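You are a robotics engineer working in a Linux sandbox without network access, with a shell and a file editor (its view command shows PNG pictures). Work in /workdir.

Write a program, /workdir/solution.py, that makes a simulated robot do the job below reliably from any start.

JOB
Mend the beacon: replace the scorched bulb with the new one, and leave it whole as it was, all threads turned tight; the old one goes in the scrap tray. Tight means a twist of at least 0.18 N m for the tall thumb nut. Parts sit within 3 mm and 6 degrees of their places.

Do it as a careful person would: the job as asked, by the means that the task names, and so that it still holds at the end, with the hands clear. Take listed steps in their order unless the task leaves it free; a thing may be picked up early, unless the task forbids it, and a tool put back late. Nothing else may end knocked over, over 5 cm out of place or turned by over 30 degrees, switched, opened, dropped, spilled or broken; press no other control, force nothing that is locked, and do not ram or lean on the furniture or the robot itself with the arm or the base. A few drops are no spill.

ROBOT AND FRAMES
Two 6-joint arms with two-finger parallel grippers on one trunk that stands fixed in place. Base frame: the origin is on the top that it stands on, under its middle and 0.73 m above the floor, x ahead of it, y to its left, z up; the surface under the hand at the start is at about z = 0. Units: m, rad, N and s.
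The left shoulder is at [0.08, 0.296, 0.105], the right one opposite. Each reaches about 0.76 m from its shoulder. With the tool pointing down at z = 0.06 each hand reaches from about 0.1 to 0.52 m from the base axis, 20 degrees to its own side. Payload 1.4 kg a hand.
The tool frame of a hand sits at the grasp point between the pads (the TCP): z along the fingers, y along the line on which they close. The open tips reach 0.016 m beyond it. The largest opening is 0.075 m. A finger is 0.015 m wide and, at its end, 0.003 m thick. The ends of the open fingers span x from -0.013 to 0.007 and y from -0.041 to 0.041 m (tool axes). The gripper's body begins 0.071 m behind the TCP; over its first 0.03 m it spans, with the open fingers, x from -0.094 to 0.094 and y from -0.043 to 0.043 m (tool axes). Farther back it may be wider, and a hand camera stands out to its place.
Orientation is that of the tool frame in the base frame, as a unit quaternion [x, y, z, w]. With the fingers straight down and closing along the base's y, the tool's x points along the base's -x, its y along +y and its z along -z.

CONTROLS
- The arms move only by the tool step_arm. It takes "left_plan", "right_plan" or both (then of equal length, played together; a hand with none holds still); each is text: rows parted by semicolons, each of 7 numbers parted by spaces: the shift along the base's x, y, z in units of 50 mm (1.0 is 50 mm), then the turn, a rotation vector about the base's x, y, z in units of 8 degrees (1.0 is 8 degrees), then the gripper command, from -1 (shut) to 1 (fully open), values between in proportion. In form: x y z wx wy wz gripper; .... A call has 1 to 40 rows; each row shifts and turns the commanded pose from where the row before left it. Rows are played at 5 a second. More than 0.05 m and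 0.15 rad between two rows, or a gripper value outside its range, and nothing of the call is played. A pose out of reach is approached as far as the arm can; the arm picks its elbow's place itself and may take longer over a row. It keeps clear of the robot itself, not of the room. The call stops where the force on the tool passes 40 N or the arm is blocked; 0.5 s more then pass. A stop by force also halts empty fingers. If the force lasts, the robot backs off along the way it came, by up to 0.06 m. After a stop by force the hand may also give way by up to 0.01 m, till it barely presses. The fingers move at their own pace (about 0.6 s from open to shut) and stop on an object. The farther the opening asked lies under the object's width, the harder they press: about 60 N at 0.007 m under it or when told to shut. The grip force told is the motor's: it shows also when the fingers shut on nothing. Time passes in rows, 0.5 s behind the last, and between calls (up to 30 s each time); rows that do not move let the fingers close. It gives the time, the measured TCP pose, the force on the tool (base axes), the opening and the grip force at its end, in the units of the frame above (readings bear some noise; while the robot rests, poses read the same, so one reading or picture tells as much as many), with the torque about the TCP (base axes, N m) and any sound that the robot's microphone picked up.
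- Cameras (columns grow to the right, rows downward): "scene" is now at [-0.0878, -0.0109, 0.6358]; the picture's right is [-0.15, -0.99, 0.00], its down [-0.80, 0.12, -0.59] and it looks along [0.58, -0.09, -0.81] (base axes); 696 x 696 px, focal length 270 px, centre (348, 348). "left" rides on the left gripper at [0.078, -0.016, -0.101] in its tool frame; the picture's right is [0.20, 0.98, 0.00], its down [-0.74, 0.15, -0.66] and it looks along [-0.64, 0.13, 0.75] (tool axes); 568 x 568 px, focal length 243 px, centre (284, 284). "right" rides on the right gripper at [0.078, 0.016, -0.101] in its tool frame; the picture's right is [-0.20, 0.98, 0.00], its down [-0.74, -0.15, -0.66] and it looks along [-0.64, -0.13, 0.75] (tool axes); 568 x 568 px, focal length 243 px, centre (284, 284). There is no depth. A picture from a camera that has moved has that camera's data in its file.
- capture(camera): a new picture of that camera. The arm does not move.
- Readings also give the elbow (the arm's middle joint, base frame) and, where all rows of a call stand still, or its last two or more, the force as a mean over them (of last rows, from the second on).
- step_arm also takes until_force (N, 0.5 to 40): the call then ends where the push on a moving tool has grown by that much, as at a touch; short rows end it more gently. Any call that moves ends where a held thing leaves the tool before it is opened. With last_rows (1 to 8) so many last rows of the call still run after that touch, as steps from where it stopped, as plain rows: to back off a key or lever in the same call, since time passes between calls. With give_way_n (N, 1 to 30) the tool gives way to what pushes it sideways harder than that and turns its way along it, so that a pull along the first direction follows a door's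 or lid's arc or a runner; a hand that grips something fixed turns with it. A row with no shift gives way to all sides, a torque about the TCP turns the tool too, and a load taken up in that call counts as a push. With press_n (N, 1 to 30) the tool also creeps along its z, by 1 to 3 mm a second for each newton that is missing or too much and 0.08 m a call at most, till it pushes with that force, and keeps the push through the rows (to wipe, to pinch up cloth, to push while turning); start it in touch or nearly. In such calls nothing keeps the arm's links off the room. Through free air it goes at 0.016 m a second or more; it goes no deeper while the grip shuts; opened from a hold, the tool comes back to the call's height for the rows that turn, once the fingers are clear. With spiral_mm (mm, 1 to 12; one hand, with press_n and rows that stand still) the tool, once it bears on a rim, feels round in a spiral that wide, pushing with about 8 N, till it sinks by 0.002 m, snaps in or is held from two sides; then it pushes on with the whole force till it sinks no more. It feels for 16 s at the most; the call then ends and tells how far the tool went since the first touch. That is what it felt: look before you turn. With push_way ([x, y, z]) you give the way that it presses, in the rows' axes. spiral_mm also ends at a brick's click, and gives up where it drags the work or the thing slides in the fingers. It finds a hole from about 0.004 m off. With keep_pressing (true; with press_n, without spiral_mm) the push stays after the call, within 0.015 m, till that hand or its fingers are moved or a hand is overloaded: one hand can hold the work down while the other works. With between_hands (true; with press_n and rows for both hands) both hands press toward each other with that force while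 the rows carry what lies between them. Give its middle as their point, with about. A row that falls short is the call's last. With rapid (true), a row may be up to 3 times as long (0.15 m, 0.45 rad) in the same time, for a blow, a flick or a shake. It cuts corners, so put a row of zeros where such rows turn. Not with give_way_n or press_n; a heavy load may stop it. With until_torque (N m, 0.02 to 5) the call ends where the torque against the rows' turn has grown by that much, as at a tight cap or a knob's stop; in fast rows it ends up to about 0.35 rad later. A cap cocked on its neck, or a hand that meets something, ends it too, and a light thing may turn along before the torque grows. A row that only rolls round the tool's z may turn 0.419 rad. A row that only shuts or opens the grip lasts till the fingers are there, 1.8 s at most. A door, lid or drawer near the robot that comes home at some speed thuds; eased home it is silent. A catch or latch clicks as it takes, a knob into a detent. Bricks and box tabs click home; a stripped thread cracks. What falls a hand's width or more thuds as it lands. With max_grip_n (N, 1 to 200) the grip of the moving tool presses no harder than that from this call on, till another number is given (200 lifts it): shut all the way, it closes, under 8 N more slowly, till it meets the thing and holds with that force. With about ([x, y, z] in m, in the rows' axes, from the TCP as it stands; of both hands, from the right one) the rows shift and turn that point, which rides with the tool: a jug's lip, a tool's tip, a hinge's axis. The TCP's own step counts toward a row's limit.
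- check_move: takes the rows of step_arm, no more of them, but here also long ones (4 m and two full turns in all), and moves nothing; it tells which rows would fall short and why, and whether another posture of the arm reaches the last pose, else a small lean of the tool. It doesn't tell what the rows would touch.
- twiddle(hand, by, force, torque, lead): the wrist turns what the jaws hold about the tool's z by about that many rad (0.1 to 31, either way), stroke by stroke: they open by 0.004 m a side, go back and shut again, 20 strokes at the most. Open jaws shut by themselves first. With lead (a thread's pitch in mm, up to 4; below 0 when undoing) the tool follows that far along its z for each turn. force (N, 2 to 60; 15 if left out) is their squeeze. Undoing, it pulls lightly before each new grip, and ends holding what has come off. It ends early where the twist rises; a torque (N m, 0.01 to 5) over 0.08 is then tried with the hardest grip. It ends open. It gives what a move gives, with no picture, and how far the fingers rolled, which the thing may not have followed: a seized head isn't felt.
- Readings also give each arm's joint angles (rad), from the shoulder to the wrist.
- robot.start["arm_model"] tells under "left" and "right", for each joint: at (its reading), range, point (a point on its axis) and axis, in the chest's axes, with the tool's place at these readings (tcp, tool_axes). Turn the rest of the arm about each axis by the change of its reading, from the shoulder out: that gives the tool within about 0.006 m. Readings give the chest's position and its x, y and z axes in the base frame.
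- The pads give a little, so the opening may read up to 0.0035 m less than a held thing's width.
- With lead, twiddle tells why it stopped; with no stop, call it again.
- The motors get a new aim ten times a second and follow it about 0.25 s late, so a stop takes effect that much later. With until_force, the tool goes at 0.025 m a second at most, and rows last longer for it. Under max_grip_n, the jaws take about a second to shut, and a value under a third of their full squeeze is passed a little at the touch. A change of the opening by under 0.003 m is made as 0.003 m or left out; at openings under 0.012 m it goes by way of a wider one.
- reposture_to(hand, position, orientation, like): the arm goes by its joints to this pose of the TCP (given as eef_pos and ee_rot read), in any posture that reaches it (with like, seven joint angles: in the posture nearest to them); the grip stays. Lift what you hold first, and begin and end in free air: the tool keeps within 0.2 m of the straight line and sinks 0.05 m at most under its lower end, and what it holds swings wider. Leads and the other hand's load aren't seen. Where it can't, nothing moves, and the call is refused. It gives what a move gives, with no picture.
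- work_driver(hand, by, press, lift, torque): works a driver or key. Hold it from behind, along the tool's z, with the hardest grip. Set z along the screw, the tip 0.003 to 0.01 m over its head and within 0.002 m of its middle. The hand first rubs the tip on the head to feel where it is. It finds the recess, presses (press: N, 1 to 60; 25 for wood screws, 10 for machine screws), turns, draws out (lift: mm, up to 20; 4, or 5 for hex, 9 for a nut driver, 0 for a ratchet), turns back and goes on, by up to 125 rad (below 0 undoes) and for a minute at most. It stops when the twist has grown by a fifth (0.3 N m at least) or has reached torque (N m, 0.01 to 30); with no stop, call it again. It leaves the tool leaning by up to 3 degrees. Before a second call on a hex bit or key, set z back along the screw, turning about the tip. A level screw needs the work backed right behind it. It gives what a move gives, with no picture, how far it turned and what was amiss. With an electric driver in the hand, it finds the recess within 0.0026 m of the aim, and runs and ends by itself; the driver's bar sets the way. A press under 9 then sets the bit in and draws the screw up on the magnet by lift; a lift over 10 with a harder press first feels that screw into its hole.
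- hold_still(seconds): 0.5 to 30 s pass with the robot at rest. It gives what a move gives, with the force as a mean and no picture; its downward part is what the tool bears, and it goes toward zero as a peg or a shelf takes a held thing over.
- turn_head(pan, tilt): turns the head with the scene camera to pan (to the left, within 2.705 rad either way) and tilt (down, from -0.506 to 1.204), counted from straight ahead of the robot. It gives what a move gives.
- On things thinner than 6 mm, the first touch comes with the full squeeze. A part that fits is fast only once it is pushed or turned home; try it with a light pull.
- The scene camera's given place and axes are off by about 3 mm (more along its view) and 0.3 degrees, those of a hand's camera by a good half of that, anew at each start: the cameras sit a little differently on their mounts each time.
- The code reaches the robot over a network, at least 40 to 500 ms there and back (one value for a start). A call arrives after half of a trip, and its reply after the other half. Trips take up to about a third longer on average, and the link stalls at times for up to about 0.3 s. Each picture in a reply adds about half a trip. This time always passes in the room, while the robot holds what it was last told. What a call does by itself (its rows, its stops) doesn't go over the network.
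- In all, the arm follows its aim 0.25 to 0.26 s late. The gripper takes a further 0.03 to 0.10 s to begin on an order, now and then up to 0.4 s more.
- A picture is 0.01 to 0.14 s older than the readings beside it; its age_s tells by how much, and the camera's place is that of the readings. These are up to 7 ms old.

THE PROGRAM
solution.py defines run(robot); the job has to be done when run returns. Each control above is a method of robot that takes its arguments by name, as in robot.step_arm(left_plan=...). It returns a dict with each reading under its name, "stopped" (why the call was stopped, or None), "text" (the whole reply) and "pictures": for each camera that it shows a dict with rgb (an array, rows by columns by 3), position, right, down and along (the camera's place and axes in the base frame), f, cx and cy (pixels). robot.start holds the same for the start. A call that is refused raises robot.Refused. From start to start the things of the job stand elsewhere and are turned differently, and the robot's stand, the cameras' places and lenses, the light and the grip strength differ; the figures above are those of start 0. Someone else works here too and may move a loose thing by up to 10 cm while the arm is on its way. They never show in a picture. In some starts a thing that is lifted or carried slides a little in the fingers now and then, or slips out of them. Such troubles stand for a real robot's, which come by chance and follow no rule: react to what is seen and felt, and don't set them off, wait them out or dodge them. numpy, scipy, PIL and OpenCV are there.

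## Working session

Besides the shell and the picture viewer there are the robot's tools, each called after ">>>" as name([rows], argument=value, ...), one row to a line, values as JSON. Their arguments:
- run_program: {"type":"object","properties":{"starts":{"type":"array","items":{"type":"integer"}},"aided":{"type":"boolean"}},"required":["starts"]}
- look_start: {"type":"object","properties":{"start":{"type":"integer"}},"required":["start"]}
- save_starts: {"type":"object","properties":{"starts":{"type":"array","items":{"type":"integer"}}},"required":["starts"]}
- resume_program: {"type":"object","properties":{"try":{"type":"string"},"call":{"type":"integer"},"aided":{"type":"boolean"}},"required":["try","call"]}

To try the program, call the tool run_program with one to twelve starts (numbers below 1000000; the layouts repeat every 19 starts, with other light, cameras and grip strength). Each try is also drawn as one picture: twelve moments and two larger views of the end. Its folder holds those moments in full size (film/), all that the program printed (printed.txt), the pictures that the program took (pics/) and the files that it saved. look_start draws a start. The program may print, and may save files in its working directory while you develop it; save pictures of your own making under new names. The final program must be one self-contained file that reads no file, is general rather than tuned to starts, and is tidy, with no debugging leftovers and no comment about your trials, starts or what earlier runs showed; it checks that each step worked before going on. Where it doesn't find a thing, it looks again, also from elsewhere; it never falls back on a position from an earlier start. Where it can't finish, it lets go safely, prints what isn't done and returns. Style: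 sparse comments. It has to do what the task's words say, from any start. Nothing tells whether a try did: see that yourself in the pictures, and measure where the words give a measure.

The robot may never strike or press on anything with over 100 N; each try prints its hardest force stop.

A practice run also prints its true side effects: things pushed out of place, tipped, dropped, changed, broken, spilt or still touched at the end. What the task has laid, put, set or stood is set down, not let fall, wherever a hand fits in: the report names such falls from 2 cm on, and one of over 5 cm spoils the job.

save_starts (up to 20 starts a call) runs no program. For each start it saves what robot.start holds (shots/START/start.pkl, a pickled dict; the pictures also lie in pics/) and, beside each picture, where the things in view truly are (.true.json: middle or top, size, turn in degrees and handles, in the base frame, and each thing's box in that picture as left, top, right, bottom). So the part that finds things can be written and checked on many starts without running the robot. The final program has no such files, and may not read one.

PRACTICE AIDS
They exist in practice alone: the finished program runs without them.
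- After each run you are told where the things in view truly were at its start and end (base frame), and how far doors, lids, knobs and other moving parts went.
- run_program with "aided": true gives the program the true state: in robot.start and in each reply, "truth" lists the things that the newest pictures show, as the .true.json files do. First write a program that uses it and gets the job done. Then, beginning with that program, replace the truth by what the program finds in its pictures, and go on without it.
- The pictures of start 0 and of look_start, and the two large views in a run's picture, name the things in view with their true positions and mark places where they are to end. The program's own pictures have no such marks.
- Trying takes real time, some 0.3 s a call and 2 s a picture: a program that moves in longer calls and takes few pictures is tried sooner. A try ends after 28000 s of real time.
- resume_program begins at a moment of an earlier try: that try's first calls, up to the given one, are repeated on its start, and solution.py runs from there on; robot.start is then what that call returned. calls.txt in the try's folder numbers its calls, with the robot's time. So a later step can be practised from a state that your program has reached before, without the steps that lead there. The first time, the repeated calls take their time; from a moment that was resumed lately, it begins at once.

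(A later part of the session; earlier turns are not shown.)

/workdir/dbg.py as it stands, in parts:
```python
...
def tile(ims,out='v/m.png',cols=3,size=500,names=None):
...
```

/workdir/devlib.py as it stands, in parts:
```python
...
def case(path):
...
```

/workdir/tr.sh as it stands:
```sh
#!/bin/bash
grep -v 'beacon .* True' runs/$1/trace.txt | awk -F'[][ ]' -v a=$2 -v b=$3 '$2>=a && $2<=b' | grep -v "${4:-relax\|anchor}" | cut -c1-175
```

>>> run_program(starts=[108,109,110,111,112,113,114,115], aided=true)

```text
start 108: the program ran to its end; ended at 4556 s after 640 calls; force stops 0; side effects: none; picture: runs/035_start108/film.png
truly, at the start (base frame, m): red lens middle [0.24, 0.01, 0.055], turned -90.0 degrees; wire guard middle [0.24, 0.01, 0.067], turned -90.0 degrees; new bulb middle [0.294, 0.186, 0.01], turned 130.0 degrees; tall thumb nut middle [0.24, 0.074, 0.049], turned -90.0 degrees; tall thumb nut middle [0.24, -0.054, 0.049], turned -90.0 degrees; scrap tray inside top [0.35, -0.19, 0.004], turned -90.0 degrees; standby battery middle [0.34, 0.405, 0.029], turned -90.0 degrees; scrap tray middle [0.35, -0.19, 0.013], turned -90.0 degrees; standby battery middle [0.34, 0.465, 0.029], turned -90.0 degrees; red clamp bar middle [0.225, 0.425, 0.005], turned -90.0 degrees; leaflet middle [0.521, 0.015, 0.133], turned -91.0 degrees; clear fuse cover middle [0.135, 0.43, 0.015], turned -90.0 degrees; brass thumb nut middle [0.135, 0.53, 0.009], turned 90.0 degrees; brass thumb nut middle [0.135, 0.59, 0.009], turned 90.0 degrees; leaflet middle [0.529, 0.7, 0.133], turned -90.0 degrees
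truly, at the end (base frame, m): red lens middle [0.239, 0.01, 0.055], turned -91.0 degrees; wire guard middle [0.375, 0.0, 0.029], turned -154.0 degrees; new bulb middle [0.113, -0.013, 0.02], turned 115.0 degrees; tall thumb nut middle [0.116, 0.058, 0.014], turned -104.0 degrees; tall thumb nut middle [0.317, 0.159, 0.014], turned -53.0 degrees; scrap tray inside top [0.35, -0.19, 0.004], turned -90.0 degrees; standby battery middle [0.34, 0.405, 0.029], turned -90.0 degrees; red clamp bar middle [0.225, 0.425, 0.005], turned -90.0 degrees; clear fuse cover middle [0.135, 0.43, 0.015], turned -90.0 degrees; scrap tray middle [0.35, -0.19, 0.013], turned -90.0 degrees; standby battery middle [0.34, 0.465, 0.029], turned -90.0 degrees; brass thumb nut middle [0.135, 0.53, 0.009], turned 90.0 degrees; brass thumb nut middle [0.135, 0.59, 0.009], turned 90.0 degrees; leaflet middle [0.525, 0.015, 0.133], turned -92.0 degrees
[0 0] == 0 find
[5 6] == 1 bulb
[57 124] == 2 nut
[85 241] == 3 nut
[125 376] == 4 guard off
[138] INJECT drop (0.271,0.059,0.187 h-79 t16) [([0.395, 0.017, 0.033], 110)]
[138] bring the guard to the table: injected
[158] bring the guard to the table: the guard is no longer there
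[251] bring the guard to the table: no hand can take the guard as it lies
[386] bring the guard to the table: no hand can take the guard as it lies
[458] bring the guard to the table: no hand can take the guard as it lies
[639] Stopped: the guard is not to be seen

start 109: the program ran to its end; ended at 1615 s after 473 calls; force stops 0; side effects: none; picture: runs/035_start109/film.png
truly, at the start (base frame, m): red lens middle [0.24, 0.01, 0.055], turned -90.0 degrees; wire guard middle [0.24, 0.01, 0.067], turned -90.0 degrees; new bulb middle [0.281, 0.209, 0.01], turned -10.0 degrees; tall thumb nut middle [0.24, 0.074, 0.049], turned -90.0 degrees; tall thumb nut middle [0.24, -0.054, 0.049], turned -90.0 degrees; scrap tray inside top [0.35, -0.19, 0.004], turned -90.0 degrees; standby battery middle [0.34, 0.405, 0.029], turned -90.0 degrees; scrap tray middle [0.35, -0.19, 0.013], turned -90.0 degrees; standby battery middle [0.34, 0.465, 0.029], turned -90.0 degrees; red clamp bar middle [0.225, 0.425, 0.005], turned -90.0 degrees; leaflet middle [0.514, -0.023, 0.133], turned -91.0 degrees; clear fuse cover middle [0.135, 0.43, 0.015], turned -90.0 degrees; brass thumb nut middle [0.135, 0.53, 0.009], turned 90.0 degrees; brass thumb nut middle [0.135, 0.59, 0.009], turned 90.0 degrees; leaflet middle [0.529, 0.7, 0.133], turned -90.0 degrees
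truly, at the end (base frame, m): red lens middle [0.24, 0.01, 0.055], turned -89.0 degrees; wire guard middle [0.239, 0.011, 0.067], turned -90.0 degrees; new bulb middle [0.117, 0.013, 0.02], turned -55.0 degrees; tall thumb nut middle [0.12, -0.06, 0.014], turned -144.0 degrees; tall thumb nut middle [0.346, 0.167, 0.013], turned -60.0 degrees; scrap tray inside top [0.35, -0.19, 0.004], turned -90.0 degrees; scrap tray middle [0.35, -0.19, 0.013], turned -90.0 degrees; leaflet middle [0.514, -0.023, 0.133], turned -91.0 degrees; standby battery middle [0.34, 0.405, 0.029], turned -90.0 degrees; red clamp bar middle [0.225, 0.425, 0.005], turned -90.0 degrees
[0 0] == 0 find
[5 6] == 1 bulb
[82 198] == 2 nut
[111 325] == 3 nut
[140 448] == 4 guard off
[152] INJECT drop (0.244,0.013,0.175 h-100 t15) [([0.239, 0.011, 0.067], 0)]
[152] bring the guard to the table: injected
[179 554] == 5 guard on
[191] INJECT drop (0.322,0.168,0.183 h-22 t14) [([0.29, 0.121, 0.024], 101)]
[191] bring the guard to the seat: injected
[267 844] == 6 guard off
[279] INJECT drop (0.273,0.058,0.187 h-99 t16) [([0.385, 0.159, 0.024], 101)]
[279] bring the guard to the table: injected
[313] bring the guard to the table: the guard did not stay where it was put
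[341 1118] == 7 guard on
[353] INJECT drop (0.313,0.153,0.196 h-3 t21) [([0.318, 0.082, 0.024], 101)]
[353] bring the guard to the seat: injected
[414] bring the guard to the seat: the guard did not stay where it was put
[433] bring the guard to the seat: no good way to put down the guard
[473 1614] done

start 110: the program ran to its end; ended at 2186 s after 426 calls; force stops 0; side effects: none; picture: runs/035_start110/film.png
truly, at the start (base frame, m): red lens middle [0.29, -0.09, 0.055], turned -90.0 degrees; wire guard middle [0.29, -0.09, 0.067], turned -90.0 degrees; new bulb middle [0.091, 0.104, 0.01], turned -23.0 degrees; tall thumb nut middle [0.29, -0.026, 0.049], turned -90.0 degrees; tall thumb nut middle [0.29, -0.154, 0.049], turned -90.0 degrees; scrap tray inside top [0.4, -0.29, 0.004], turned -90.0 degrees; standby battery middle [0.39, 0.305, 0.029], turned -90.0 degrees; standby battery middle [0.39, 0.365, 0.029], turned -90.0 degrees; scrap tray middle [0.4, -0.29, 0.013], turned -90.0 degrees; red clamp bar middle [0.275, 0.325, 0.005], turned -90.0 degrees; clear fuse cover middle [0.185, 0.33, 0.015], turned -90.0 degrees; leaflet middle [0.572, -0.076, 0.133], turned -90.0 degrees; brass thumb nut middle [0.185, 0.49, 0.009], turned 90.0 degrees; leaflet middle [0.579, 0.6, 0.133], turned -90.0 degrees
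truly, at the end (base frame, m): clear diffuser middle [0.42, -0.174, 0.017], turned -89.0 degrees; red lens middle [0.306, 0.162, 0.026], turned 1.0 degrees; wire guard middle [0.289, -0.091, 0.067], turned -90.0 degrees; new bulb middle [0.178, -0.005, 0.02], turned -105.0 degrees; tall thumb nut middle [0.102, -0.06, 0.014], turned -121.0 degrees; tall thumb nut middle [0.182, -0.08, 0.014], turned -37.0 degrees; scorched bulb middle [0.461, -0.036, 0.01], turned 9.0 degrees; scrap tray inside top [0.4, -0.29, 0.004], turned -90.0 degrees; clear fuse cover middle [0.185, 0.33, 0.015], turned -90.0 degrees; red clamp bar middle [0.275, 0.325, 0.005], turned -90.0 degrees; scrap tray middle [0.4, -0.29, 0.013], turned -90.0 degrees; standby battery middle [0.39, 0.305, 0.029], turned -90.0 degrees; brass thumb nut middle [0.185, 0.43, 0.009], turned 90.0 degrees; standby battery middle [0.39, 0.365, 0.029], turned -90.0 degrees; leaflet middle [0.572, -0.076, 0.133], turned -90.0 degrees; brass thumb nut middle [0.185, 0.49, 0.009], turned 90.0 degrees
[0 0] == 0 find
[5 7] == 1 bulb
[47 111] == 2 nut
[76 243] == 3 nut
[104 362] == 4 guard off
[116] INJECT drop (0.268,-0.244,0.166 h-9 t13) [([0.269, -0.248, 0.036], 0)]
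[116] bring the guard to the table: injected
[143 465] == 5 guard on
[154] INJECT drop (0.255,-0.302,0.121 h34 t14) [([0.256, -0.301, 0.036], 0)]
[154] bring the guard to the seat: injected
[188 597] == 6 guard off
[199] INJECT drop (0.288,-0.086,0.166 h30 t15) [([0.291, -0.092, 0.081], 0)]
[199] bring the guard to the table: injected
[353] bring the guard to the table: the guard did not stay where it was put
[381 2034] == 7 guard on
[392] INJECT drop (0.252,-0.299,0.120 h-44 t14) [([0.253, -0.3, 0.036], 0)]
[392] bring the guard to the seat: injected
[426 2186] done

start 111: the program ran to its end; ended at 2383 s after 564 calls; force stops 0; side effects: none; picture: runs/035_start111/film.png
truly, at the start (base frame, m): red lens middle [0.24, 0.01, 0.055], turned -90.0 degrees; wire guard middle [0.24, 0.01, 0.067], turned -90.0 degrees; new bulb middle [0.37, -0.015, 0.01], turned 175.0 degrees; tall thumb nut middle [0.24, 0.074, 0.049], turned -90.0 degrees; tall thumb nut middle [0.24, -0.054, 0.049], turned -90.0 degrees; scrap tray inside top [0.35, -0.19, 0.004], turned -90.0 degrees; standby battery middle [0.34, 0.405, 0.029], turned -90.0 degrees; scrap tray middle [0.35, -0.19, 0.013], turned -90.0 degrees; standby battery middle [0.34, 0.465, 0.029], turned -90.0 degrees; red clamp bar middle [0.225, 0.425, 0.005], turned -90.0 degrees; leaflet middle [0.522, 0.046, 0.133], turned -89.0 degrees; clear fuse cover middle [0.135, 0.43, 0.015], turned -90.0 degrees; brass thumb nut middle [0.135, 0.53, 0.009], turned 90.0 degrees; brass thumb nut middle [0.135, 0.59, 0.009], turned 90.0 degrees; leaflet middle [0.529, 0.7, 0.133], turned -90.0 degrees
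truly, at the end (base frame, m): red lens middle [0.24, 0.01, 0.055], turned -89.0 degrees; wire guard middle [0.24, 0.01, 0.067], turned -90.0 degrees; new bulb middle [0.073, -0.032, 0.01], turned 42.0 degrees; tall thumb nut middle [0.12, 0.058, 0.014], turned -106.0 degrees; tall thumb nut middle [0.321, 0.158, 0.014], turned -75.0 degrees; scrap tray inside top [0.35, -0.19, 0.004], turned -90.0 degrees; scrap tray middle [0.35, -0.19, 0.013], turned -90.0 degrees; leaflet middle [0.522, 0.046, 0.133], turned -89.0 degrees; standby battery middle [0.34, 0.405, 0.029], turned -90.0 degrees; red clamp bar middle [0.225, 0.425, 0.005], turned -90.0 degrees
[0 0] == 0 find
[5 7] == 1 bulb
[65 164] == 2 nut
[93 284] == 3 nut
[122 408] == 4 guard off
[134] INJECT drop (0.241,0.014,0.167 h-90 t13) [([0.239, 0.009, 0.067], 0)]
[134] bring the guard to the table: injected
[161 515] == 5 guard on
[175] INJECT drop (0.240,0.018,0.170 h-80 t14) [([0.241, 0.038, 0.106], 32)]
[175] bring the guard to the seat: injected
[237] bring the guard to the seat: no hand can take the guard as it lies
[275] bring the guard to the seat: the fingers met something at the guard
[282] bring the guard to the seat: the guard has moved
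[295] bring the guard to the seat: the grip on the guard reads 0.0030 m
[353 1472] == 6 guard off
[366] INJECT drop (0.284,0.186,0.179 h-36 t13) [([0.226, 0.223, 0.024], 101)]
[366] bring the guard to the table: injected
[376] bring the guard to the table: no hand can take the guard as it lies
[392] bring the guard to the table: no hand can take the guard as it lies
[440] bring the guard to the table: the fingers met something at the guard
[469] bring the guard to the table: the guard has moved
[476] bring the guard to the table: the guard has moved
[487] bring the guard to the table: the fingers met something at the guard
[513 2190] == 7 guard on
[525] INJECT drop (0.276,0.177,0.185 h-2 t12) [([0.272, 0.174, 0.036], 0)]
[525] bring the guard to the seat: injected
[564 2383] done

start 112: the program ran to its end; ended at 1698 s after 449 calls; force stops 0; side effects: none; picture: runs/035_start112/film.png
truly, at the start (base frame, m): red lens middle [0.34, -0.04, 0.055], turned -90.0 degrees; wire guard middle [0.34, -0.04, 0.067], turned -90.0 degrees; new bulb middle [0.432, -0.029, 0.01], turned 85.0 degrees; tall thumb nut middle [0.34, 0.024, 0.049], turned -90.0 degrees; tall thumb nut middle [0.34, -0.104, 0.049], turned -90.0 degrees; scrap tray inside top [0.45, -0.24, 0.004], turned -90.0 degrees; standby battery middle [0.44, 0.355, 0.029], turned -90.0 degrees; scrap tray middle [0.45, -0.24, 0.013], turned -90.0 degrees; red clamp bar middle [0.325, 0.375, 0.005], turned -90.0 degrees; standby battery middle [0.44, 0.415, 0.029], turned -90.0 degrees; clear fuse cover middle [0.235, 0.38, 0.015], turned -90.0 degrees; brass thumb nut middle [0.235, 0.54, 0.009], turned 90.0 degrees; leaflet middle [0.617, -0.049, 0.133], turned -91.0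 degrees; leaflet middle [0.629, 0.65, 0.133], turned -90.0 degrees
truly, at the end (base frame, m): red lens middle [0.339, -0.04, 0.055], turned -90.0 degrees; wire guard middle [0.181, -0.253, 0.024], turned -113.0 degrees; new bulb middle [0.219, -0.024, 0.02], turned -141.0 degrees; tall thumb nut middle [0.219, 0.061, 0.014], turned -42.0 degrees; tall thumb nut middle [0.34, -0.22, 0.014], turned -30.0 degrees; scrap tray inside top [0.45, -0.24, 0.004], turned -90.0 degrees; clear fuse cover middle [0.235, 0.38, 0.015], turned -90.0 degrees; red clamp bar middle [0.325, 0.375, 0.005], turned -90.0 degrees; brass thumb nut middle [0.235, 0.48, 0.009], turned 90.0 degrees; standby battery middle [0.44, 0.355, 0.029], turned -90.0 degrees; standby battery middle [0.44, 0.415, 0.029], turned -90.0 degrees; scrap tray middle [0.45, -0.24, 0.013], turned -90.0 degrees; brass thumb nut middle [0.235, 0.54, 0.009], turned 90.0 degrees
[0 0] == 0 find
[5 7] == 1 bulb
[86 229] == 2 nut
[115 361] == 3 nut
[150 519] == 4 guard off
[166] INJECT drop (0.200,-0.121,0.107 h52 t12) [([0.155, -0.182, 0.024], 101)]
[166] bring the guard to the table: injected
[183] bring the guard to the table: no hand can take the guard as it lies
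[200] bring the guard to the table: no hand can take the guard as it lies
[217] bring the guard to the table: no hand can take the guard as it lies
[234] bring the guard to the table: no hand can take the guard as it lies
[252] bring the guard to the table: no hand can take the guard as it lies
[268] bring the guard to the table: no hand can take the guard as it lies
[285] bring the guard to the table: no hand can take the guard as it lies
[302] bring the guard to the table: no hand can take the guard as it lies
[319] bring the guard to the table: no hand can take the guard as it lies
[336] bring the guard to the table: no hand can take the guard as it lies
[353] bring the guard to the table: no hand can take the guard as it lies
[370] bring the guard to the table: no hand can take the guard as it lies
[411] bring the guard to the table: no hand can take the guard as it lies
[428] bring the guard to the table: no hand can take the guard as it lies
[444] bring the guard to the table: the left hand fell short
[448] Stopped: could not bring the guard to the table

start 113: the program ran to its end; ended at 950 s after 320 calls; force stops 0; side effects: none; picture: runs/035_start113/film.png
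truly, at the start (base frame, m): red lens middle [0.24, 0.01, 0.055], turned -90.0 degrees; wire guard middle [0.24, 0.01, 0.067], turned -90.0 degrees; new bulb middle [0.168, 0.071, 0.01], turned 33.0 degrees; tall thumb nut middle [0.24, 0.074, 0.049], turned -90.0 degrees; tall thumb nut middle [0.24, -0.054, 0.049], turned -90.0 degrees; scrap tray inside top [0.35, -0.19, 0.004], turned -90.0 degrees; scrap tray middle [0.35, -0.19, 0.013], turned -90.0 degrees; standby battery middle [0.34, 0.405, 0.029], turned -90.0 degrees; red clamp bar middle [0.225, 0.425, 0.005], turned -90.0 degrees; standby battery middle [0.34, 0.465, 0.029], turned -90.0 degrees; leaflet middle [0.429, 0.119, 0.133], turned -89.0 degrees; brass thumb nut middle [0.135, 0.53, 0.009], turned 90.0 degrees; brass thumb nut middle [0.135, 0.59, 0.009], turned 90.0 degrees
truly, at the end (base frame, m): red lens middle [0.24, 0.011, 0.055], turned -90.0 degrees; wire guard middle [0.24, 0.011, 0.067], turned -90.0 degrees; new bulb middle [0.122, 0.056, 0.02], turned -78.0 degrees; tall thumb nut middle [0.24, -0.161, 0.014], turned -153.0 degrees; tall thumb nut middle [0.12, -0.02, 0.014], turned -140.0 degrees; scrap tray inside top [0.35, -0.19, 0.004], turned -90.0 degrees; leaflet middle [0.429, 0.119, 0.133], turned -89.0 degrees; scrap tray middle [0.35, -0.19, 0.013], turned -90.0 degrees; standby battery middle [0.34, 0.405, 0.029], turned -90.0 degrees; red clamp bar middle [0.225, 0.425, 0.005], turned -90.0 degrees
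[0 0] == 0 find
[5 6] == 1 bulb
[53] bring the new bulb to the table: the right arm would come too near the robot
[66] bring the new bulb to the table: no clear way for the right hand
[77 172] == 2 nut
[106 297] == 3 nut
[135 420] == 4 guard off
[147] INJECT drop (0.239,0.016,0.175 h-80 t14) [([0.239, 0.009, 0.067], 0)]
[147] bring the guard to the table: injected
[174 521] == 5 guard on
[188] INJECT drop (0.239,0.016,0.171 h-59 t14) [([0.239, 0.011, 0.067], 0)]
[188] bring the guard to the seat: injected
[221 652] == 6 guard off
[236] INJECT drop (0.239,0.220,0.110 h-49 t12) [([0.24, 0.219, 0.036], 0)]
[236] bring the guard to the table: injected
[264 755] == 7 guard on
[276] INJECT drop (0.243,0.204,0.137 h-29 t15) [([0.256, 0.201, 0.036], 0)]
[276] bring the guard to the seat: injected
[320 950] done

start 114: the program ran to its end; ended at 2407 s after 584 calls; force stops 0; side effects: none; picture: runs/035_start114/film.png
truly, at the start (base frame, m): red lens middle [0.24, 0.01, 0.055], turned -90.0 degrees; wire guard middle [0.24, 0.01, 0.067], turned -90.0 degrees; new bulb middle [0.155, 0.144, 0.01], turned -122.0 degrees; tall thumb nut middle [0.24, 0.074, 0.049], turned -90.0 degrees; tall thumb nut middle [0.24, -0.054, 0.049], turned -90.0 degrees; scrap tray inside top [0.29, -0.131, 0.004], turned -157.0 degrees; leaflet middle [0.481, 0.07, 0.133], turned -92.0 degrees; standby battery middle [0.34, 0.405, 0.029], turned -90.0 degrees; scrap tray middle [0.29, -0.131, 0.013], turned -157.0 degrees; standby battery middle [0.34, 0.465, 0.029], turned -90.0 degrees; red clamp bar middle [0.225, 0.425, 0.005], turned -90.0 degrees; clear fuse cover middle [0.135, 0.43, 0.015], turned -90.0 degrees; brass thumb nut middle [0.135, 0.53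, 0.009], turned 90.0 degrees
truly, at the end (base frame, m): red lens middle [0.239, 0.01, 0.055], turned -91.0 degrees; wire guard middle [0.24, 0.009, 0.067], turned -91.0 degrees; new bulb middle [0.117, -0.014, 0.02], turned 101.0 degrees; tall thumb nut middle [0.336, -0.241, 0.014], turned -177.0 degrees; tall thumb nut middle [0.092, 0.06, 0.013], turned -93.0 degrees; scrap tray inside top [0.29, -0.131, 0.004], turned -157.0 degrees; scrap tray middle [0.29, -0.131, 0.013], turned -157.0 degrees; leaflet middle [0.482, 0.07, 0.133], turned -92.0 degrees; standby battery middle [0.34, 0.405, 0.029], turned -90.0 degrees; red clamp bar middle [0.225, 0.425, 0.005], turned -90.0 degrees
[0 0] == 0 find
[5 6] == 1 bulb
[37 78] == 2 nut
[65 197] == 3 nut
[103 337] == 4 guard off
[118] INJECT drop (0.296,0.203,0.124 h-23 t16) [([0.297, 0.192, 0.036], 0)]
[118] bring the guard to the table: injected
[146 444] == 5 guard on
[160] INJECT drop (0.244,0.017,0.172 h-49 t14) [([0.253, 0.023, 0.104], 30)]
[160] bring the guard to the seat: injected
[197] bring the guard to the seat: the left hand fell short
[222] bring the guard to the seat: the guard did not stay where it was put
[265 953] == 6 guard off
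[277] INJECT drop (0.295,0.179,0.136 h1 t17) [([0.36, 0.188, 0.024], 101)]
[277] bring the guard to the table: injected
[328] bring the guard to the table: no hand can take the guard as it lies
[346] bring the guard to the table: no hand can take the guard as it lies
[363] bring the guard to the table: no hand can take the guard as it lies
[380] bring the guard to the table: no hand can take the guard as it lies
[413] bring the guard to the table: the grip on the guard reads 0.0030 m
[424] bring the guard to the table: no hand can take the guard as it lies
[440] bring the guard to the table: no hand can take the guard as it lies
[457] bring the guard to the table: no hand can take the guard as it lies
[489] bring the guard to the table: the guard has moved
[501] bring the guard to the table: the grip on the guard reads 0.0000 m
[534 2218] == 7 guard on
[546] INJECT drop (0.246,0.038,0.175 h-6 t13) [([0.282, 0.172, 0.036], 0)]
[546] bring the guard to the seat: injected
[584 2406] done

start 115: the program ran to its end; ended at 1593 s after 409 calls; force stops 0; side effects: none; picture: runs/035_start115/film.png
truly, at the start (base frame, m): red lens middle [0.29, 0.01, 0.055], turned -90.0 degrees; wire guard middle [0.29, 0.01, 0.067], turned -90.0 degrees; new bulb middle [0.205, 0.045, 0.01], turned 131.0 degrees; tall thumb nut middle [0.29, 0.074, 0.049], turned -90.0 degrees; tall thumb nut middle [0.29, -0.054, 0.049], turned -90.0 degrees; scrap tray inside top [0.266, -0.147, 0.004], turned 168.0 degrees; standby battery middle [0.39, 0.405, 0.029], turned -90.0 degrees; standby battery middle [0.39, 0.465, 0.029], turned -90.0 degrees; red clamp bar middle [0.275, 0.425, 0.005], turned -90.0 degrees; scrap tray middle [0.266, -0.147, 0.013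], turned 168.0 degrees; clear fuse cover middle [0.185, 0.43, 0.015], turned -90.0 degrees; leaflet middle [0.488, 0.026, 0.133], turned -91.0 degrees; brass thumb nut middle [0.185, 0.53, 0.009], turned 90.0 degrees; brass thumb nut middle [0.185, 0.59, 0.009], turned 90.0 degrees; leaflet middle [0.579, 0.7, 0.133], turned -90.0 degrees
truly, at the end (base frame, m): red lens middle [0.289, 0.011, 0.055], turned -91.0 degrees; wire guard middle [0.29, 0.01, 0.067], turned -90.0 degrees; new bulb middle [0.179, -0.008, 0.02], turned -70.0 degrees; tall thumb nut middle [0.141, 0.06, 0.014], turned -56.0 degrees; tall thumb nut middle [0.332, 0.2, 0.012], turned -59.0 degrees; scrap tray inside top [0.266, -0.147, 0.004], turned 168.0 degrees; leaflet middle [0.488, 0.025, 0.133], turned -91.0 degrees; scrap tray middle [0.266, -0.147, 0.013], turned 168.0 degrees; standby battery middle [0.39, 0.405, 0.029], turned -90.0 degrees; red clamp bar middle [0.275, 0.425, 0.005], turned -90.0 degrees
[0 0] == 0 find
[5 7] == 1 bulb
[47 110] == 2 nut
[78 247] == 3 nut
[112 406] == 4 guard off
[123] INJECT drop (0.286,0.014,0.172 h-60 t14) [([0.29, 0.01, 0.067], 0)]
[123] bring the guard to the table: injected
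[150 507] == 5 guard on
[162] INJECT drop (0.283,0.042,0.177 h-71 t15) [([0.366, 0.177, 0.024], 101)]
[162] bring the guard to the seat: injected
[176] bring the guard to the seat: no hand can take the guard as it lies
[198] bring the guard to the seat: no hand can take the guard as it lies
[254] bring the guard to the seat: the guard did not stay where it was put
[292 1205] == 6 guard off
[308] INJECT drop (0.218,0.182,0.106 h-37 t16) [([0.216, 0.187, 0.036], 0)]
[308] bring the guard to the table: injected
[338 1328] == 7 guard on
[350] INJECT drop (0.273,0.068,0.182 h-28 t15) [([0.109, 0.159, 0.024], 101)]
[350] bring the guard to the seat: injected
[409 1592] done
```

```bash
cd /workdir; ./tr.sh 035_start110 197 356 'relax\|anchor\|jaws' | cut -c1-140 | grep -v 'travel.*home\|sightings.*\[\]' | (head -24; echo ...; tail -24)
```

```text
[199 621] PRINT INJECT drop (0.288,-0.086,0.166 h30 t15) [([0.291, -0.092, 0.081], 0)]
[199 621] PRINT bring the guard to the table: injected
[202 625] travel right (0.276,-0.102,0.147 h43 t9)
[205 628] travel right (0.287,-0.103,0.164 h77 t9)
[207 643] travel right (0.268,-0.092,0.146 h8 t17)
[209 652] confirm guard False lost err [-3.2  5.3 42.4] tilt 1/0
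[211 658] travel right (0.269,-0.104,0.168 h43 t9)
[213 673]    sightings right [[0.331, -0.065, 0.035], [0.33, -0.063, 0.035]]
[213 673] travel right (0.328,-0.077,0.119 h75 t9)
[215 705] confirm guard False lost err [-3.2  5.3 42.4] tilt 1/0
[215 705] travel right (0.276,-0.102,0.147 h43 t9)
[217 714] travel right (0.176,-0.112,0.168 h58 t9)
[219 729]    sightings right [[0.337, -0.024, 0.035]]
[219 729] travel right (0.334,-0.036,0.119 h79 t9)
[221 762] confirm guard False lost err [-3.2  5.3 42.4] tilt 1/0
[221 762] travel right (0.347,-0.116,0.162 h33 t17)
[223 771]    beacon right False (255 0.49 124) [ 0.7 -0.   0.1 -0.1 -0.  -0.2]
[223 771] travel right (0.262,0.028,0.162 h58 t17)
[225 804] travel right (0.265,-0.255,0.168 h12 t9)
[227 838]    sightings right [[0.338, -0.013, 0.035], [0.34, -0.011, 0.035]]
[227 838] travel right (0.086,-0.016,0.168 h85 t9)
[229 872]    sightings right [[0.193, -0.078, 0.032]]
[229 872] travel right (0.193,-0.091,0.116 h93 t9)
[231 905] confirm guard False lost err [-3.2  5.3 42.4] tilt 1/0
...
[325 1785] travel right (0.280,-0.105,0.147 h60 t9)
[327 1790]    beacon right False (159 0.47 73) [ 0.2  0.8 -0.2  0.1 -0.  -0. ]
[327 1790] travel right (0.183,-0.115,0.168 h75 t9)
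[329 1805]    sightings right [[0.258, -0.032, 0.026], [0.298, 0.002, 0.035]]
[329 1805] travel right (0.258,-0.044,0.110 h88 t9)
[331 1838]    beacon right False (143 0.33 47) [-5.6  0.7 -0.2  0.1  0.7  0.4]
[331 1838] travel right (0.242,-0.060,0.137 h35 t9)
[333 1850]    beacon right False (169 0.49 75) [ 0.7  0.4  0.2  0.1 -0.  -0.2]
[333 1850] confirm guard True table err [ 4.1 -1.7  1.9] tilt 101/104
[333 1850] travel right (0.220,-0.044,0.102 h166 t-33)
[336 1861]    refind guard (139 0.37 53) (151 0.42 66)  off [-0.3 -0.3 -0.5  0.2  0.  -0.2] False err [ 4.1 -1.7  1.9] tilt 101/104
[338 1879]    creep () [-1.1 -0.9  1.5  0.   0.   0.1] [0.0, -1.4, -0.8]
[339 1882]    creep () [ 0.4 -0.7  0.8 -0.1 -0.3  0.2] [-0.2, 0.4, 0.1]
[340 1885]    creep () [-0.2 -1.6  1.3 -0.   0.1 -0.1] [0.1, -3.2, -0.9]
[342 1889] travel right (0.142,0.093,0.121 h104 t60)
[344 1894]    beacon right False (0 0.00 0) [ 0.  0. -0.  0. -0. -0.]
[344 1894]    in_hand guard (87 0.31 23) (191 0.75 122) WIDE off [-0.3  1.4  0.3  0.4  0.3 -0.2] True err [-4.2  2.5 -0.2] tilt 13/14
[344 1894] travel right (0.255,-0.293,0.123 h-52 t60)
[346 1908]    beacon right False (0 0.00 0) [ 0.  0.  0.  0.  0. -0.]
[346 1908]    in_hand guard (201 0.79 120) (196 0.76 122)  off [-0.2  1.1  0.2 -0.   0.1 -0.2] False err [ 1.5 -2.1  2.5] tilt 13/15
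[349 1924]    creep (2.5,) [ 0.2 -0.8  2.  -0.5  0.2  0.1] [1.0, 1.0, 3.6]
[353 1929]    beacon right False (0 0.00 0) [ 0.  0. -0.  0.  0.  0.]
[353 1929]    refind guard (37 0.13 -30) (133 0.20 -16)  off [-0.1  0.5 -0.2  0.2  0.1  0.3] False err [ 9.1 -9.1 -0.6] tilt 0/0
[353 1929] PRINT bring the guard to the table: the guard did not stay where it was put
```

```bash
cd /workdir; ./tr.sh 035_start110 231 326 'relax\|anchor\|jaws' | cut -c1-120 | grep 'confirm\|beacon' | head -20; cat > t_cs.py <<'E'
from devlib import *
run=sys.argv[1];ims=[];nm=[]
for n in sys.argv[2:]:
    if '_' in n: run=n;continue
    f=sorted(glob.glob('runs/%s/cases/%04d_beacon.pkl'%(run,int(n))))[0]
    job,a=case(f); v=a[0]; ims.append(v.rgb[:400][::-1,::-1] if v.name!='scene' else v.rgb[150:450,200:500]);nm.append(run[-3:]+' '+n)
tile(ims,cols=3,size=460,names=nm)
W=cv2.imread('v/m.png'); cv2.imwrite('v/m.png',np.vstack([W[i:i+330] for i in range(0,len(W),460)]))
E
OMP_NUM_THREADS=1 python t_cs.py 035_start110 205 207 209 215 221 223 
```

```text
[231 905] confirm guard False lost err [-3.2  5.3 42.4] tilt 1/0
[237 962]    beacon right False (43 0.96 32) [-0.7  0.4  0.4  0.   0.1 -0. ]
[243 1000] confirm guard False lost err [-3.2  5.3 42.4] tilt 1/0
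[247 1016] confirm guard False lost err [-3.2  5.3 42.4] tilt 1/0
[257 1117] confirm guard False lost err [-3.2  5.3 42.4] tilt 1/0
[261 1158] confirm guard False lost err [-3.2  5.3 42.4] tilt 1/0
[265 1201]    beacon right False (14 0.93 10) [-0.6 -1.7  1.2 -0.2  0.1 -0. ]
[265 1201] confirm guard False lost err [-3.2  5.3 42.4] tilt 1/0
[269 1247]    beacon right False (27 0.93 21) [-0.1 -1.8 -1.  -0.3 -0.1  0.1]
[283 1408] confirm guard False lost err [-3.2  5.3 42.4] tilt 1/0
[289 1465] confirm guard False lost err [-3.2  5.3 42.4] tilt 1/0
[293 1485]    beacon right False (245 0.50 124) [-0.1 -0.3  0.3  0.  -0.1  0.1]
[293 1485] confirm guard False lost err [-13.2   2.3  49.4] tilt 1/14
[295 1491]    beacon right False (229 0.46 106) [ 0.1 -0.3  0.1 -0.  -0.   0.1]
[297 1524]    beacon right False (181 0.47 74) [-0.5  1.1 -0.1  0.2  0.   0.1]
[297 1524] confirm guard False lost err [-13.2   2.3  49.4] tilt 1/14
[299 1534]    beacon right False (91 0.42 38) [ 0.4  1.1  1.   0.2  0.1 -0.2]
[303 1602] confirm guard False lost err [ 13.8 -52.7  30.4] tilt 1/51
[308 1646]    beacon left False (0 0.00 -4) [ 0.  0.  0.  0. -0.  0.]
[310 1680]    beacon left False (69 0.38 28) [ 0.2 -0.7  0.3 -0.1 -0.2  0.1]
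```

View /workdir/v/m.png

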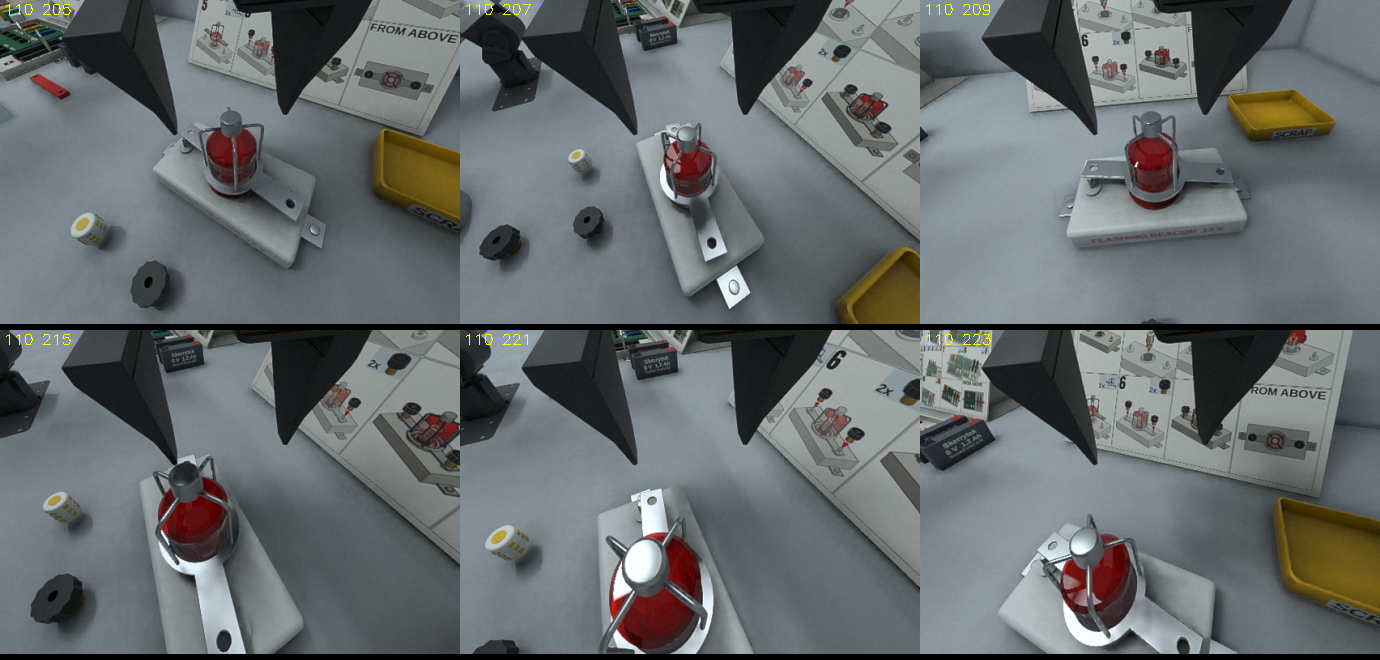

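```bash
cd /workdir; for s in 108 109 111 114 115; do echo == $s; grep 'confirm guard\|refind guard.*tilt [0-9][0-9]\|INJECT\|PRINT' runs/035_start$s/trace.txt | sed 's/off \[[^]]*\]//; s/PRINT bring the guard to the [a-z]*://; s/  */ /g; s/^\[\([0-9]*\) [0-9]*\]/\1/; s/ guard//' | grep -v 'injected\|table err.*tilt 0/0\|perch' | awk '/False lost/{n++;next} {if(n)print "  (" n " failed confirms)";n=0;print}' | cut -c1-110; done
```

```text
== 108
138 PRINT INJECT drop (0.271,0.059,0.187 h-79 t16) [([0.395, 0.017, 0.033], 110)]
154 confirm True table err [ 42.6 -57.4 2.3] tilt 1/110
158 the is no longer there
  (13 failed confirms)
251 confirm True table err [11.5 4.9 -0.5] tilt 135/110
251 no hand can take the as it lies
  (22 failed confirms)
380 confirm True table err [-1.4 -6. -1.5] tilt 132/110
386 no hand can take the as it lies
  (12 failed confirms)
452 confirm True table err [60.5 33.8 2.3] tilt 1/110
458 no hand can take the as it lies
  (41 failed confirms)
639 PRINT Stopped: the is not to be seen
== 109
152 PRINT INJECT drop (0.244,0.013,0.175 h-100 t15) [([0.239, 0.011, 0.067], 0)]
191 PRINT INJECT drop (0.322,0.168,0.183 h-22 t14) [([0.29, 0.121, 0.024], 101)]
201 confirm True table err [2.4 1.4 1.3] tilt 97/101
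204 refind (152 0.27 10) (208 0.36 65) WIDE False err [2.4 1.4 1.3] tilt 97/101
219 refind (100 0.15 -48) (307 0.43 118) WIDE True err [1.5 3. 1.2] tilt 99/101
222 refind (314 0.63 182) (344 0.69 212) True err [1.1 2.3 2. ] tilt 101/101
279 PRINT INJECT drop (0.273,0.058,0.187 h-99 t16) [([0.385, 0.159, 0.024], 101)]
293 confirm True table err [ 4.8 -1.4 -0.2] tilt 96/101
296 refind (178 0.37 55) (256 0.50 128) WIDE True err [ 2.7 2.7 -1. ] tilt 99/101
313 the did not stay where it was put
324 confirm True table err [ 3.9 1.5 -0.2] tilt 1/0
353 PRINT INJECT drop (0.313,0.153,0.196 h-3 t21) [([0.318, 0.082, 0.024], 101)]
  (3 failed confirms)
375 confirm True table err [ 4.8 1.9 -0.1] tilt 101/101
379 refind (321 0.53 137) (423 0.64 199) WIDE True err [3.6 0.8 1.1] tilt 101/101
396 refind (236 0.33 53) (343 0.47 123) WIDE True err [3.9 4.7 2.2] tilt 100/101
399 refind (207 0.48 99) (208 0.50 104) True err [3.5 4.5 2.4] tilt 100/101
414 the did not stay where it was put
425 confirm True table err [3.9 2.2 0.6] tilt 1/0
433 no good way to put down the
== 111
134 PRINT INJECT drop (0.241,0.014,0.167 h-90 t13) [([0.239, 0.009, 0.067], 0)]
175 PRINT INJECT drop (0.240,0.018,0.170 h-80 t14) [([0.241, 0.038, 0.106], 32)]
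  (8 failed confirms)
231 confirm True table err [-1.2 2. 1.7] tilt 134/134
237 no hand can take the as it lies
248 confirm True table err [-0.9 0.5 -2. ] tilt 100/101
252 refind (176 0.36 71) (220 0.45 103) WIDE True err [-0.9 1.4 -3.1] tilt 100/101
267 refind (217 0.37 58) (275 0.44 98) WIDE True err [-2.4 -2.2 1.4] tilt 99/101
271 refind (168 0.46 62) (176 0.48 68) True err [-2.1 -1.8 0.4] tilt 100/101
275 the fingers met something at the
282 refind (95 0.15 -50) (299 0.47 113) WIDE True err [-1.5 -0.6 -0. ] tilt 98/101
282 the has moved
290 refind (335 0.50 155) (348 0.54 173) True err [-1.9 -0.5 1.1] tilt 99/101
295 the grip on the reads 0.0030 m
306 confirm True table err [ 0.4 0.9 -0.2] tilt 101/101
309 refind (237 0.58 138) (297 0.72 190) WIDE True err [-1.4 -1.1 0.9] tilt 101/101
366 PRINT INJECT drop (0.284,0.186,0.179 h-36 t13) [([0.226, 0.223, 0.024], 101)]
376 confirm True table err [0.2 0.9 1.5] tilt 101/101
376 no hand can take the as it lies
386 confirm True table err [-0. 0.6 1.6] tilt 101/101
392 no hand can take the as it lies
  (4 failed confirms)
433 confirm True table err [ 0.5 1.6 -0.9] tilt 103/101
436 refind (141 0.39 49) (205 0.57 100) WIDE True err [2.3 1.2 0.1] tilt 102/101
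440 the fingers met something at the
447 refind (330 0.69 188) (336 0.70 197) True err [1.5 2.2 1.1] tilt 101/101
466 refind (98 0.22 -3) (226 0.51 105) WIDE True err [0.3 3.3 1.4] tilt 101/101
469 refind (192 0.38 63) (246 0.49 119) WIDE True err [3.1 1.3 2. ] tilt 103/101
469 the has moved
476 refind (159 0.38 53) (218 0.51 112) WIDE True err [2.1 3.3 2.2] tilt 104/101
476 the has moved
483 refind (271 0.72 159) (272 0.72 162) True err [1.1 3.4 2. ] tilt 102/101
487 the fingers met something at the
494 refind (159 0.31 39) (247 0.53 133) WIDE True err [2.1 0.2 0.5] tilt 99/101
525 PRINT INJECT drop (0.276,0.177,0.185 h-2 t12) [([0.272, 0.174, 0.036], 0)]
== 114
118 PRINT INJECT drop (0.296,0.203,0.124 h-23 t16) [([0.297, 0.192, 0.036], 0)]
129 confirm True table err [ 3.8 0.5 -0.3] tilt 1/0
160 PRINT INJECT drop (0.244,0.017,0.172 h-49 t14) [([0.253, 0.023, 0.104], 30)]
  (3 failed confirms)
193 confirm True table err [1. 0.8 0.3] tilt 102/101
197 the left hand fell short
207 refind (246 0.64 156) (259 0.68 163) True err [1.2 0.7 0.4] tilt 101/101
222 the did not stay where it was put
233 confirm True table err [ 3. 0.9 -0.7] tilt 1/0
277 PRINT INJECT drop (0.295,0.179,0.136 h1 t17) [([0.36, 0.188, 0.024], 101)]
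  (9 failed confirms)
328 confirm True table err [2.2 3.2 1.8] tilt 101/101
328 no hand can take the as it lies
340 confirm True table err [2.7 2.3 1.7] tilt 101/101
346 no hand can take the as it lies
357 confirm True table err [1.7 3.7 2.7] tilt 99/101
363 no hand can take the as it lies
374 confirm True table err [3.2 2.3 1.5] tilt 99/101
380 no hand can take the as it lies
  (3 failed confirms)
405 confirm True table err [ 0.8 1.5 -1.2] tilt 97/101
408 refind (209 0.31 38) (252 0.38 88) WIDE False err [ 0.8 1.5 -1.2] tilt 97/101
413 the grip on the reads 0.0030 m
424 confirm True table err [2.9 2.9 2.3] tilt 101/101
424 no hand can take the as it lies
434 confirm True table err [3.4 2. 1.4] tilt 100/101
440 no hand can take the as it lies
451 confirm True table err [2. 1.6 0.5] tilt 99/101
457 no hand can take the as it lies
468 confirm True table err [2. 3.3 1.8] tilt 101/101
471 refind (325 0.54 140) (333 0.55 153) True err [2. 3.4 2.6] tilt 100/101
486 refind (128 0.19 -25) (375 0.52 168) WIDE True err [1.9 4.8 2. ] tilt 99/101
489 refind (197 0.40 81) (291 0.59 177) WIDE True err [1. 3.6 1.5] tilt 101/101
489 the has moved
496 refind (182 0.53 90) (252 0.75 157) WIDE True err [2.5 4.9 1.9] tilt 102/101
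501 the grip on the reads 0.0000 m
512 confirm True table err [2.5 2.5 2.2] tilt 98/101
515 refind (208 0.42 86) (222 0.45 92) True err [2.8 2.7 1.2] tilt 99/101
546 PRINT INJECT drop (0.246,0.038,0.175 h-6 t13) [([0.282, 0.172, 0.036], 0)]
  (1 failed confirms)
560 confirm True table err [ 3. 2.4 -1. ] tilt 1/0
== 115
123 PRINT INJECT drop (0.286,0.014,0.172 h-60 t14) [([0.29, 0.01, 0.067], 0)]
162 PRINT INJECT drop (0.283,0.042,0.177 h-71 t15) [([0.366, 0.177, 0.024], 101)]
176 confirm True table err [ 1. -0.4 -0.2] tilt 102/101
176 no hand can take the as it lies
192 confirm True table err [42.9 -3.3 7.5] tilt 133/101
198 no hand can take the as it lies
211 confirm True table err [ 0.8 -0.2 0.7] tilt 100/101
214 refind (360 0.57 175) (310 0.49 133) True err [0.4 0.2 0.1] tilt 101/101
233 refind (152 0.23 -17) (312 0.50 138) WIDE True err [ 0.2 -0.1 0.9] tilt 98/101
237 refind (188 0.46 101) (264 0.67 161) WIDE True err [0.6 4.1 0.6] tilt 100/101
254 the did not stay where it was put
265 confirm True table err [ 0.8 1.1 -1.7] tilt 1/0
308 PRINT INJECT drop (0.218,0.182,0.106 h-37 t16) [([0.216, 0.187, 0.036], 0)]
319 confirm True table err [ 0.3 0.4 -0.8] tilt 1/0
350 PRINT INJECT drop (0.273,0.068,0.182 h-28 t15) [([0.109, 0.159, 0.024], 101)]
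363 confirm True table err [0.4 1.4 2.3] tilt 101/101
367 refind (197 0.49 98) (241 0.60 150) WIDE True err [-1.3 -0.2 0.7] tilt 101/101
```

```bash
cd /workdir && ls && wc -l src/*.py && cat build.py
```

```text
Ms.pkl
__pycache__
ba0.py
ba1.json
ba1.py
ba1_old.json
build.py
c1_0.pkl
c1_2.pkl
c1_3.pkl
c1_4.pkl
c1_6.pkl
cal0.py
cal2.pkl
dbg.py
dev.py
devlib.py
e1.py
e2.py
e3.py
e4.py
ed.py
exp.py
final_031.py
final_034.py
fing.py
fit0.py
fr.py
g1001.pkl
g1001T.pkl
hook.py
idx.pkl
k0.py
k1.py
k2.py
k3.py
kin.py
meas.py
mont.py
p_a.txt
p_b.txt
pics
rec.pkl
rec.txt
rect.py
reg_g0.txt
runs
shots
show.py
solution.py
src
src_026
src_029
src_032
src_034
src_old
start0
state
t0.py
t1.py
t_107.py
t_63.py
t_75.py
t_77.py
t_97.py
t_acc.py
t_bulb.py
t_c1.py
t_c2.py
t_cal.py
t_cs.py
t_g1.py
t_g2.py
t_g3.py
t_g4.py
t_gd.py
t_grip.py
t_mk.py
t_null.py
t_pics.py
t_plan.py
t_plan2.py
t_rec.py
t_reg.py
t_scene.py
t_seat.py
t_sight.py
t_slide.py
t_tour.py
t_tumble.py
t_v.py
t_x.py
tips.py
tr.sh
v
v1.py
wall.py
x_drop.py
x_gdrop.py
x_grip.py
x_twist.py
x_views.py
   197 src/a_geom.py
   151 src/b_parts.py
   228 src/c_vision.py
   164 src/d_arm.py
   143 src/e_rig.py
   142 src/f_room.py
   260 src/g_eyes.py
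   198 src/h_plan.py
   596 src/i_job.py
    11 src/z_run.py
  2090 total
import glob,sys
s=''.join(open(f).read() for f in sorted(glob.glob('/workdir/src/[a-z]_*.py')))
if len(sys.argv)>1:
    o=dict(a.split('=') for a in sys.argv[2:])
    s=__import__('re').sub(r'(?m)^(        fit = wide if .*)$',r'\1; self.last = near, wide, fit',s)
    s+=open('/workdir/hook.py').read()+'\nRESUME=%r\nLAST=%r\n'%((o['try'],int(o['call'])) if 'try' in o else None,int(o['last']) if 'last' in o else None)
    if 'extra' in o: s+=open(o['extra']).read()
open('/workdir/solution.py','w').write(s);compile(s,'solution.py','exec')
```

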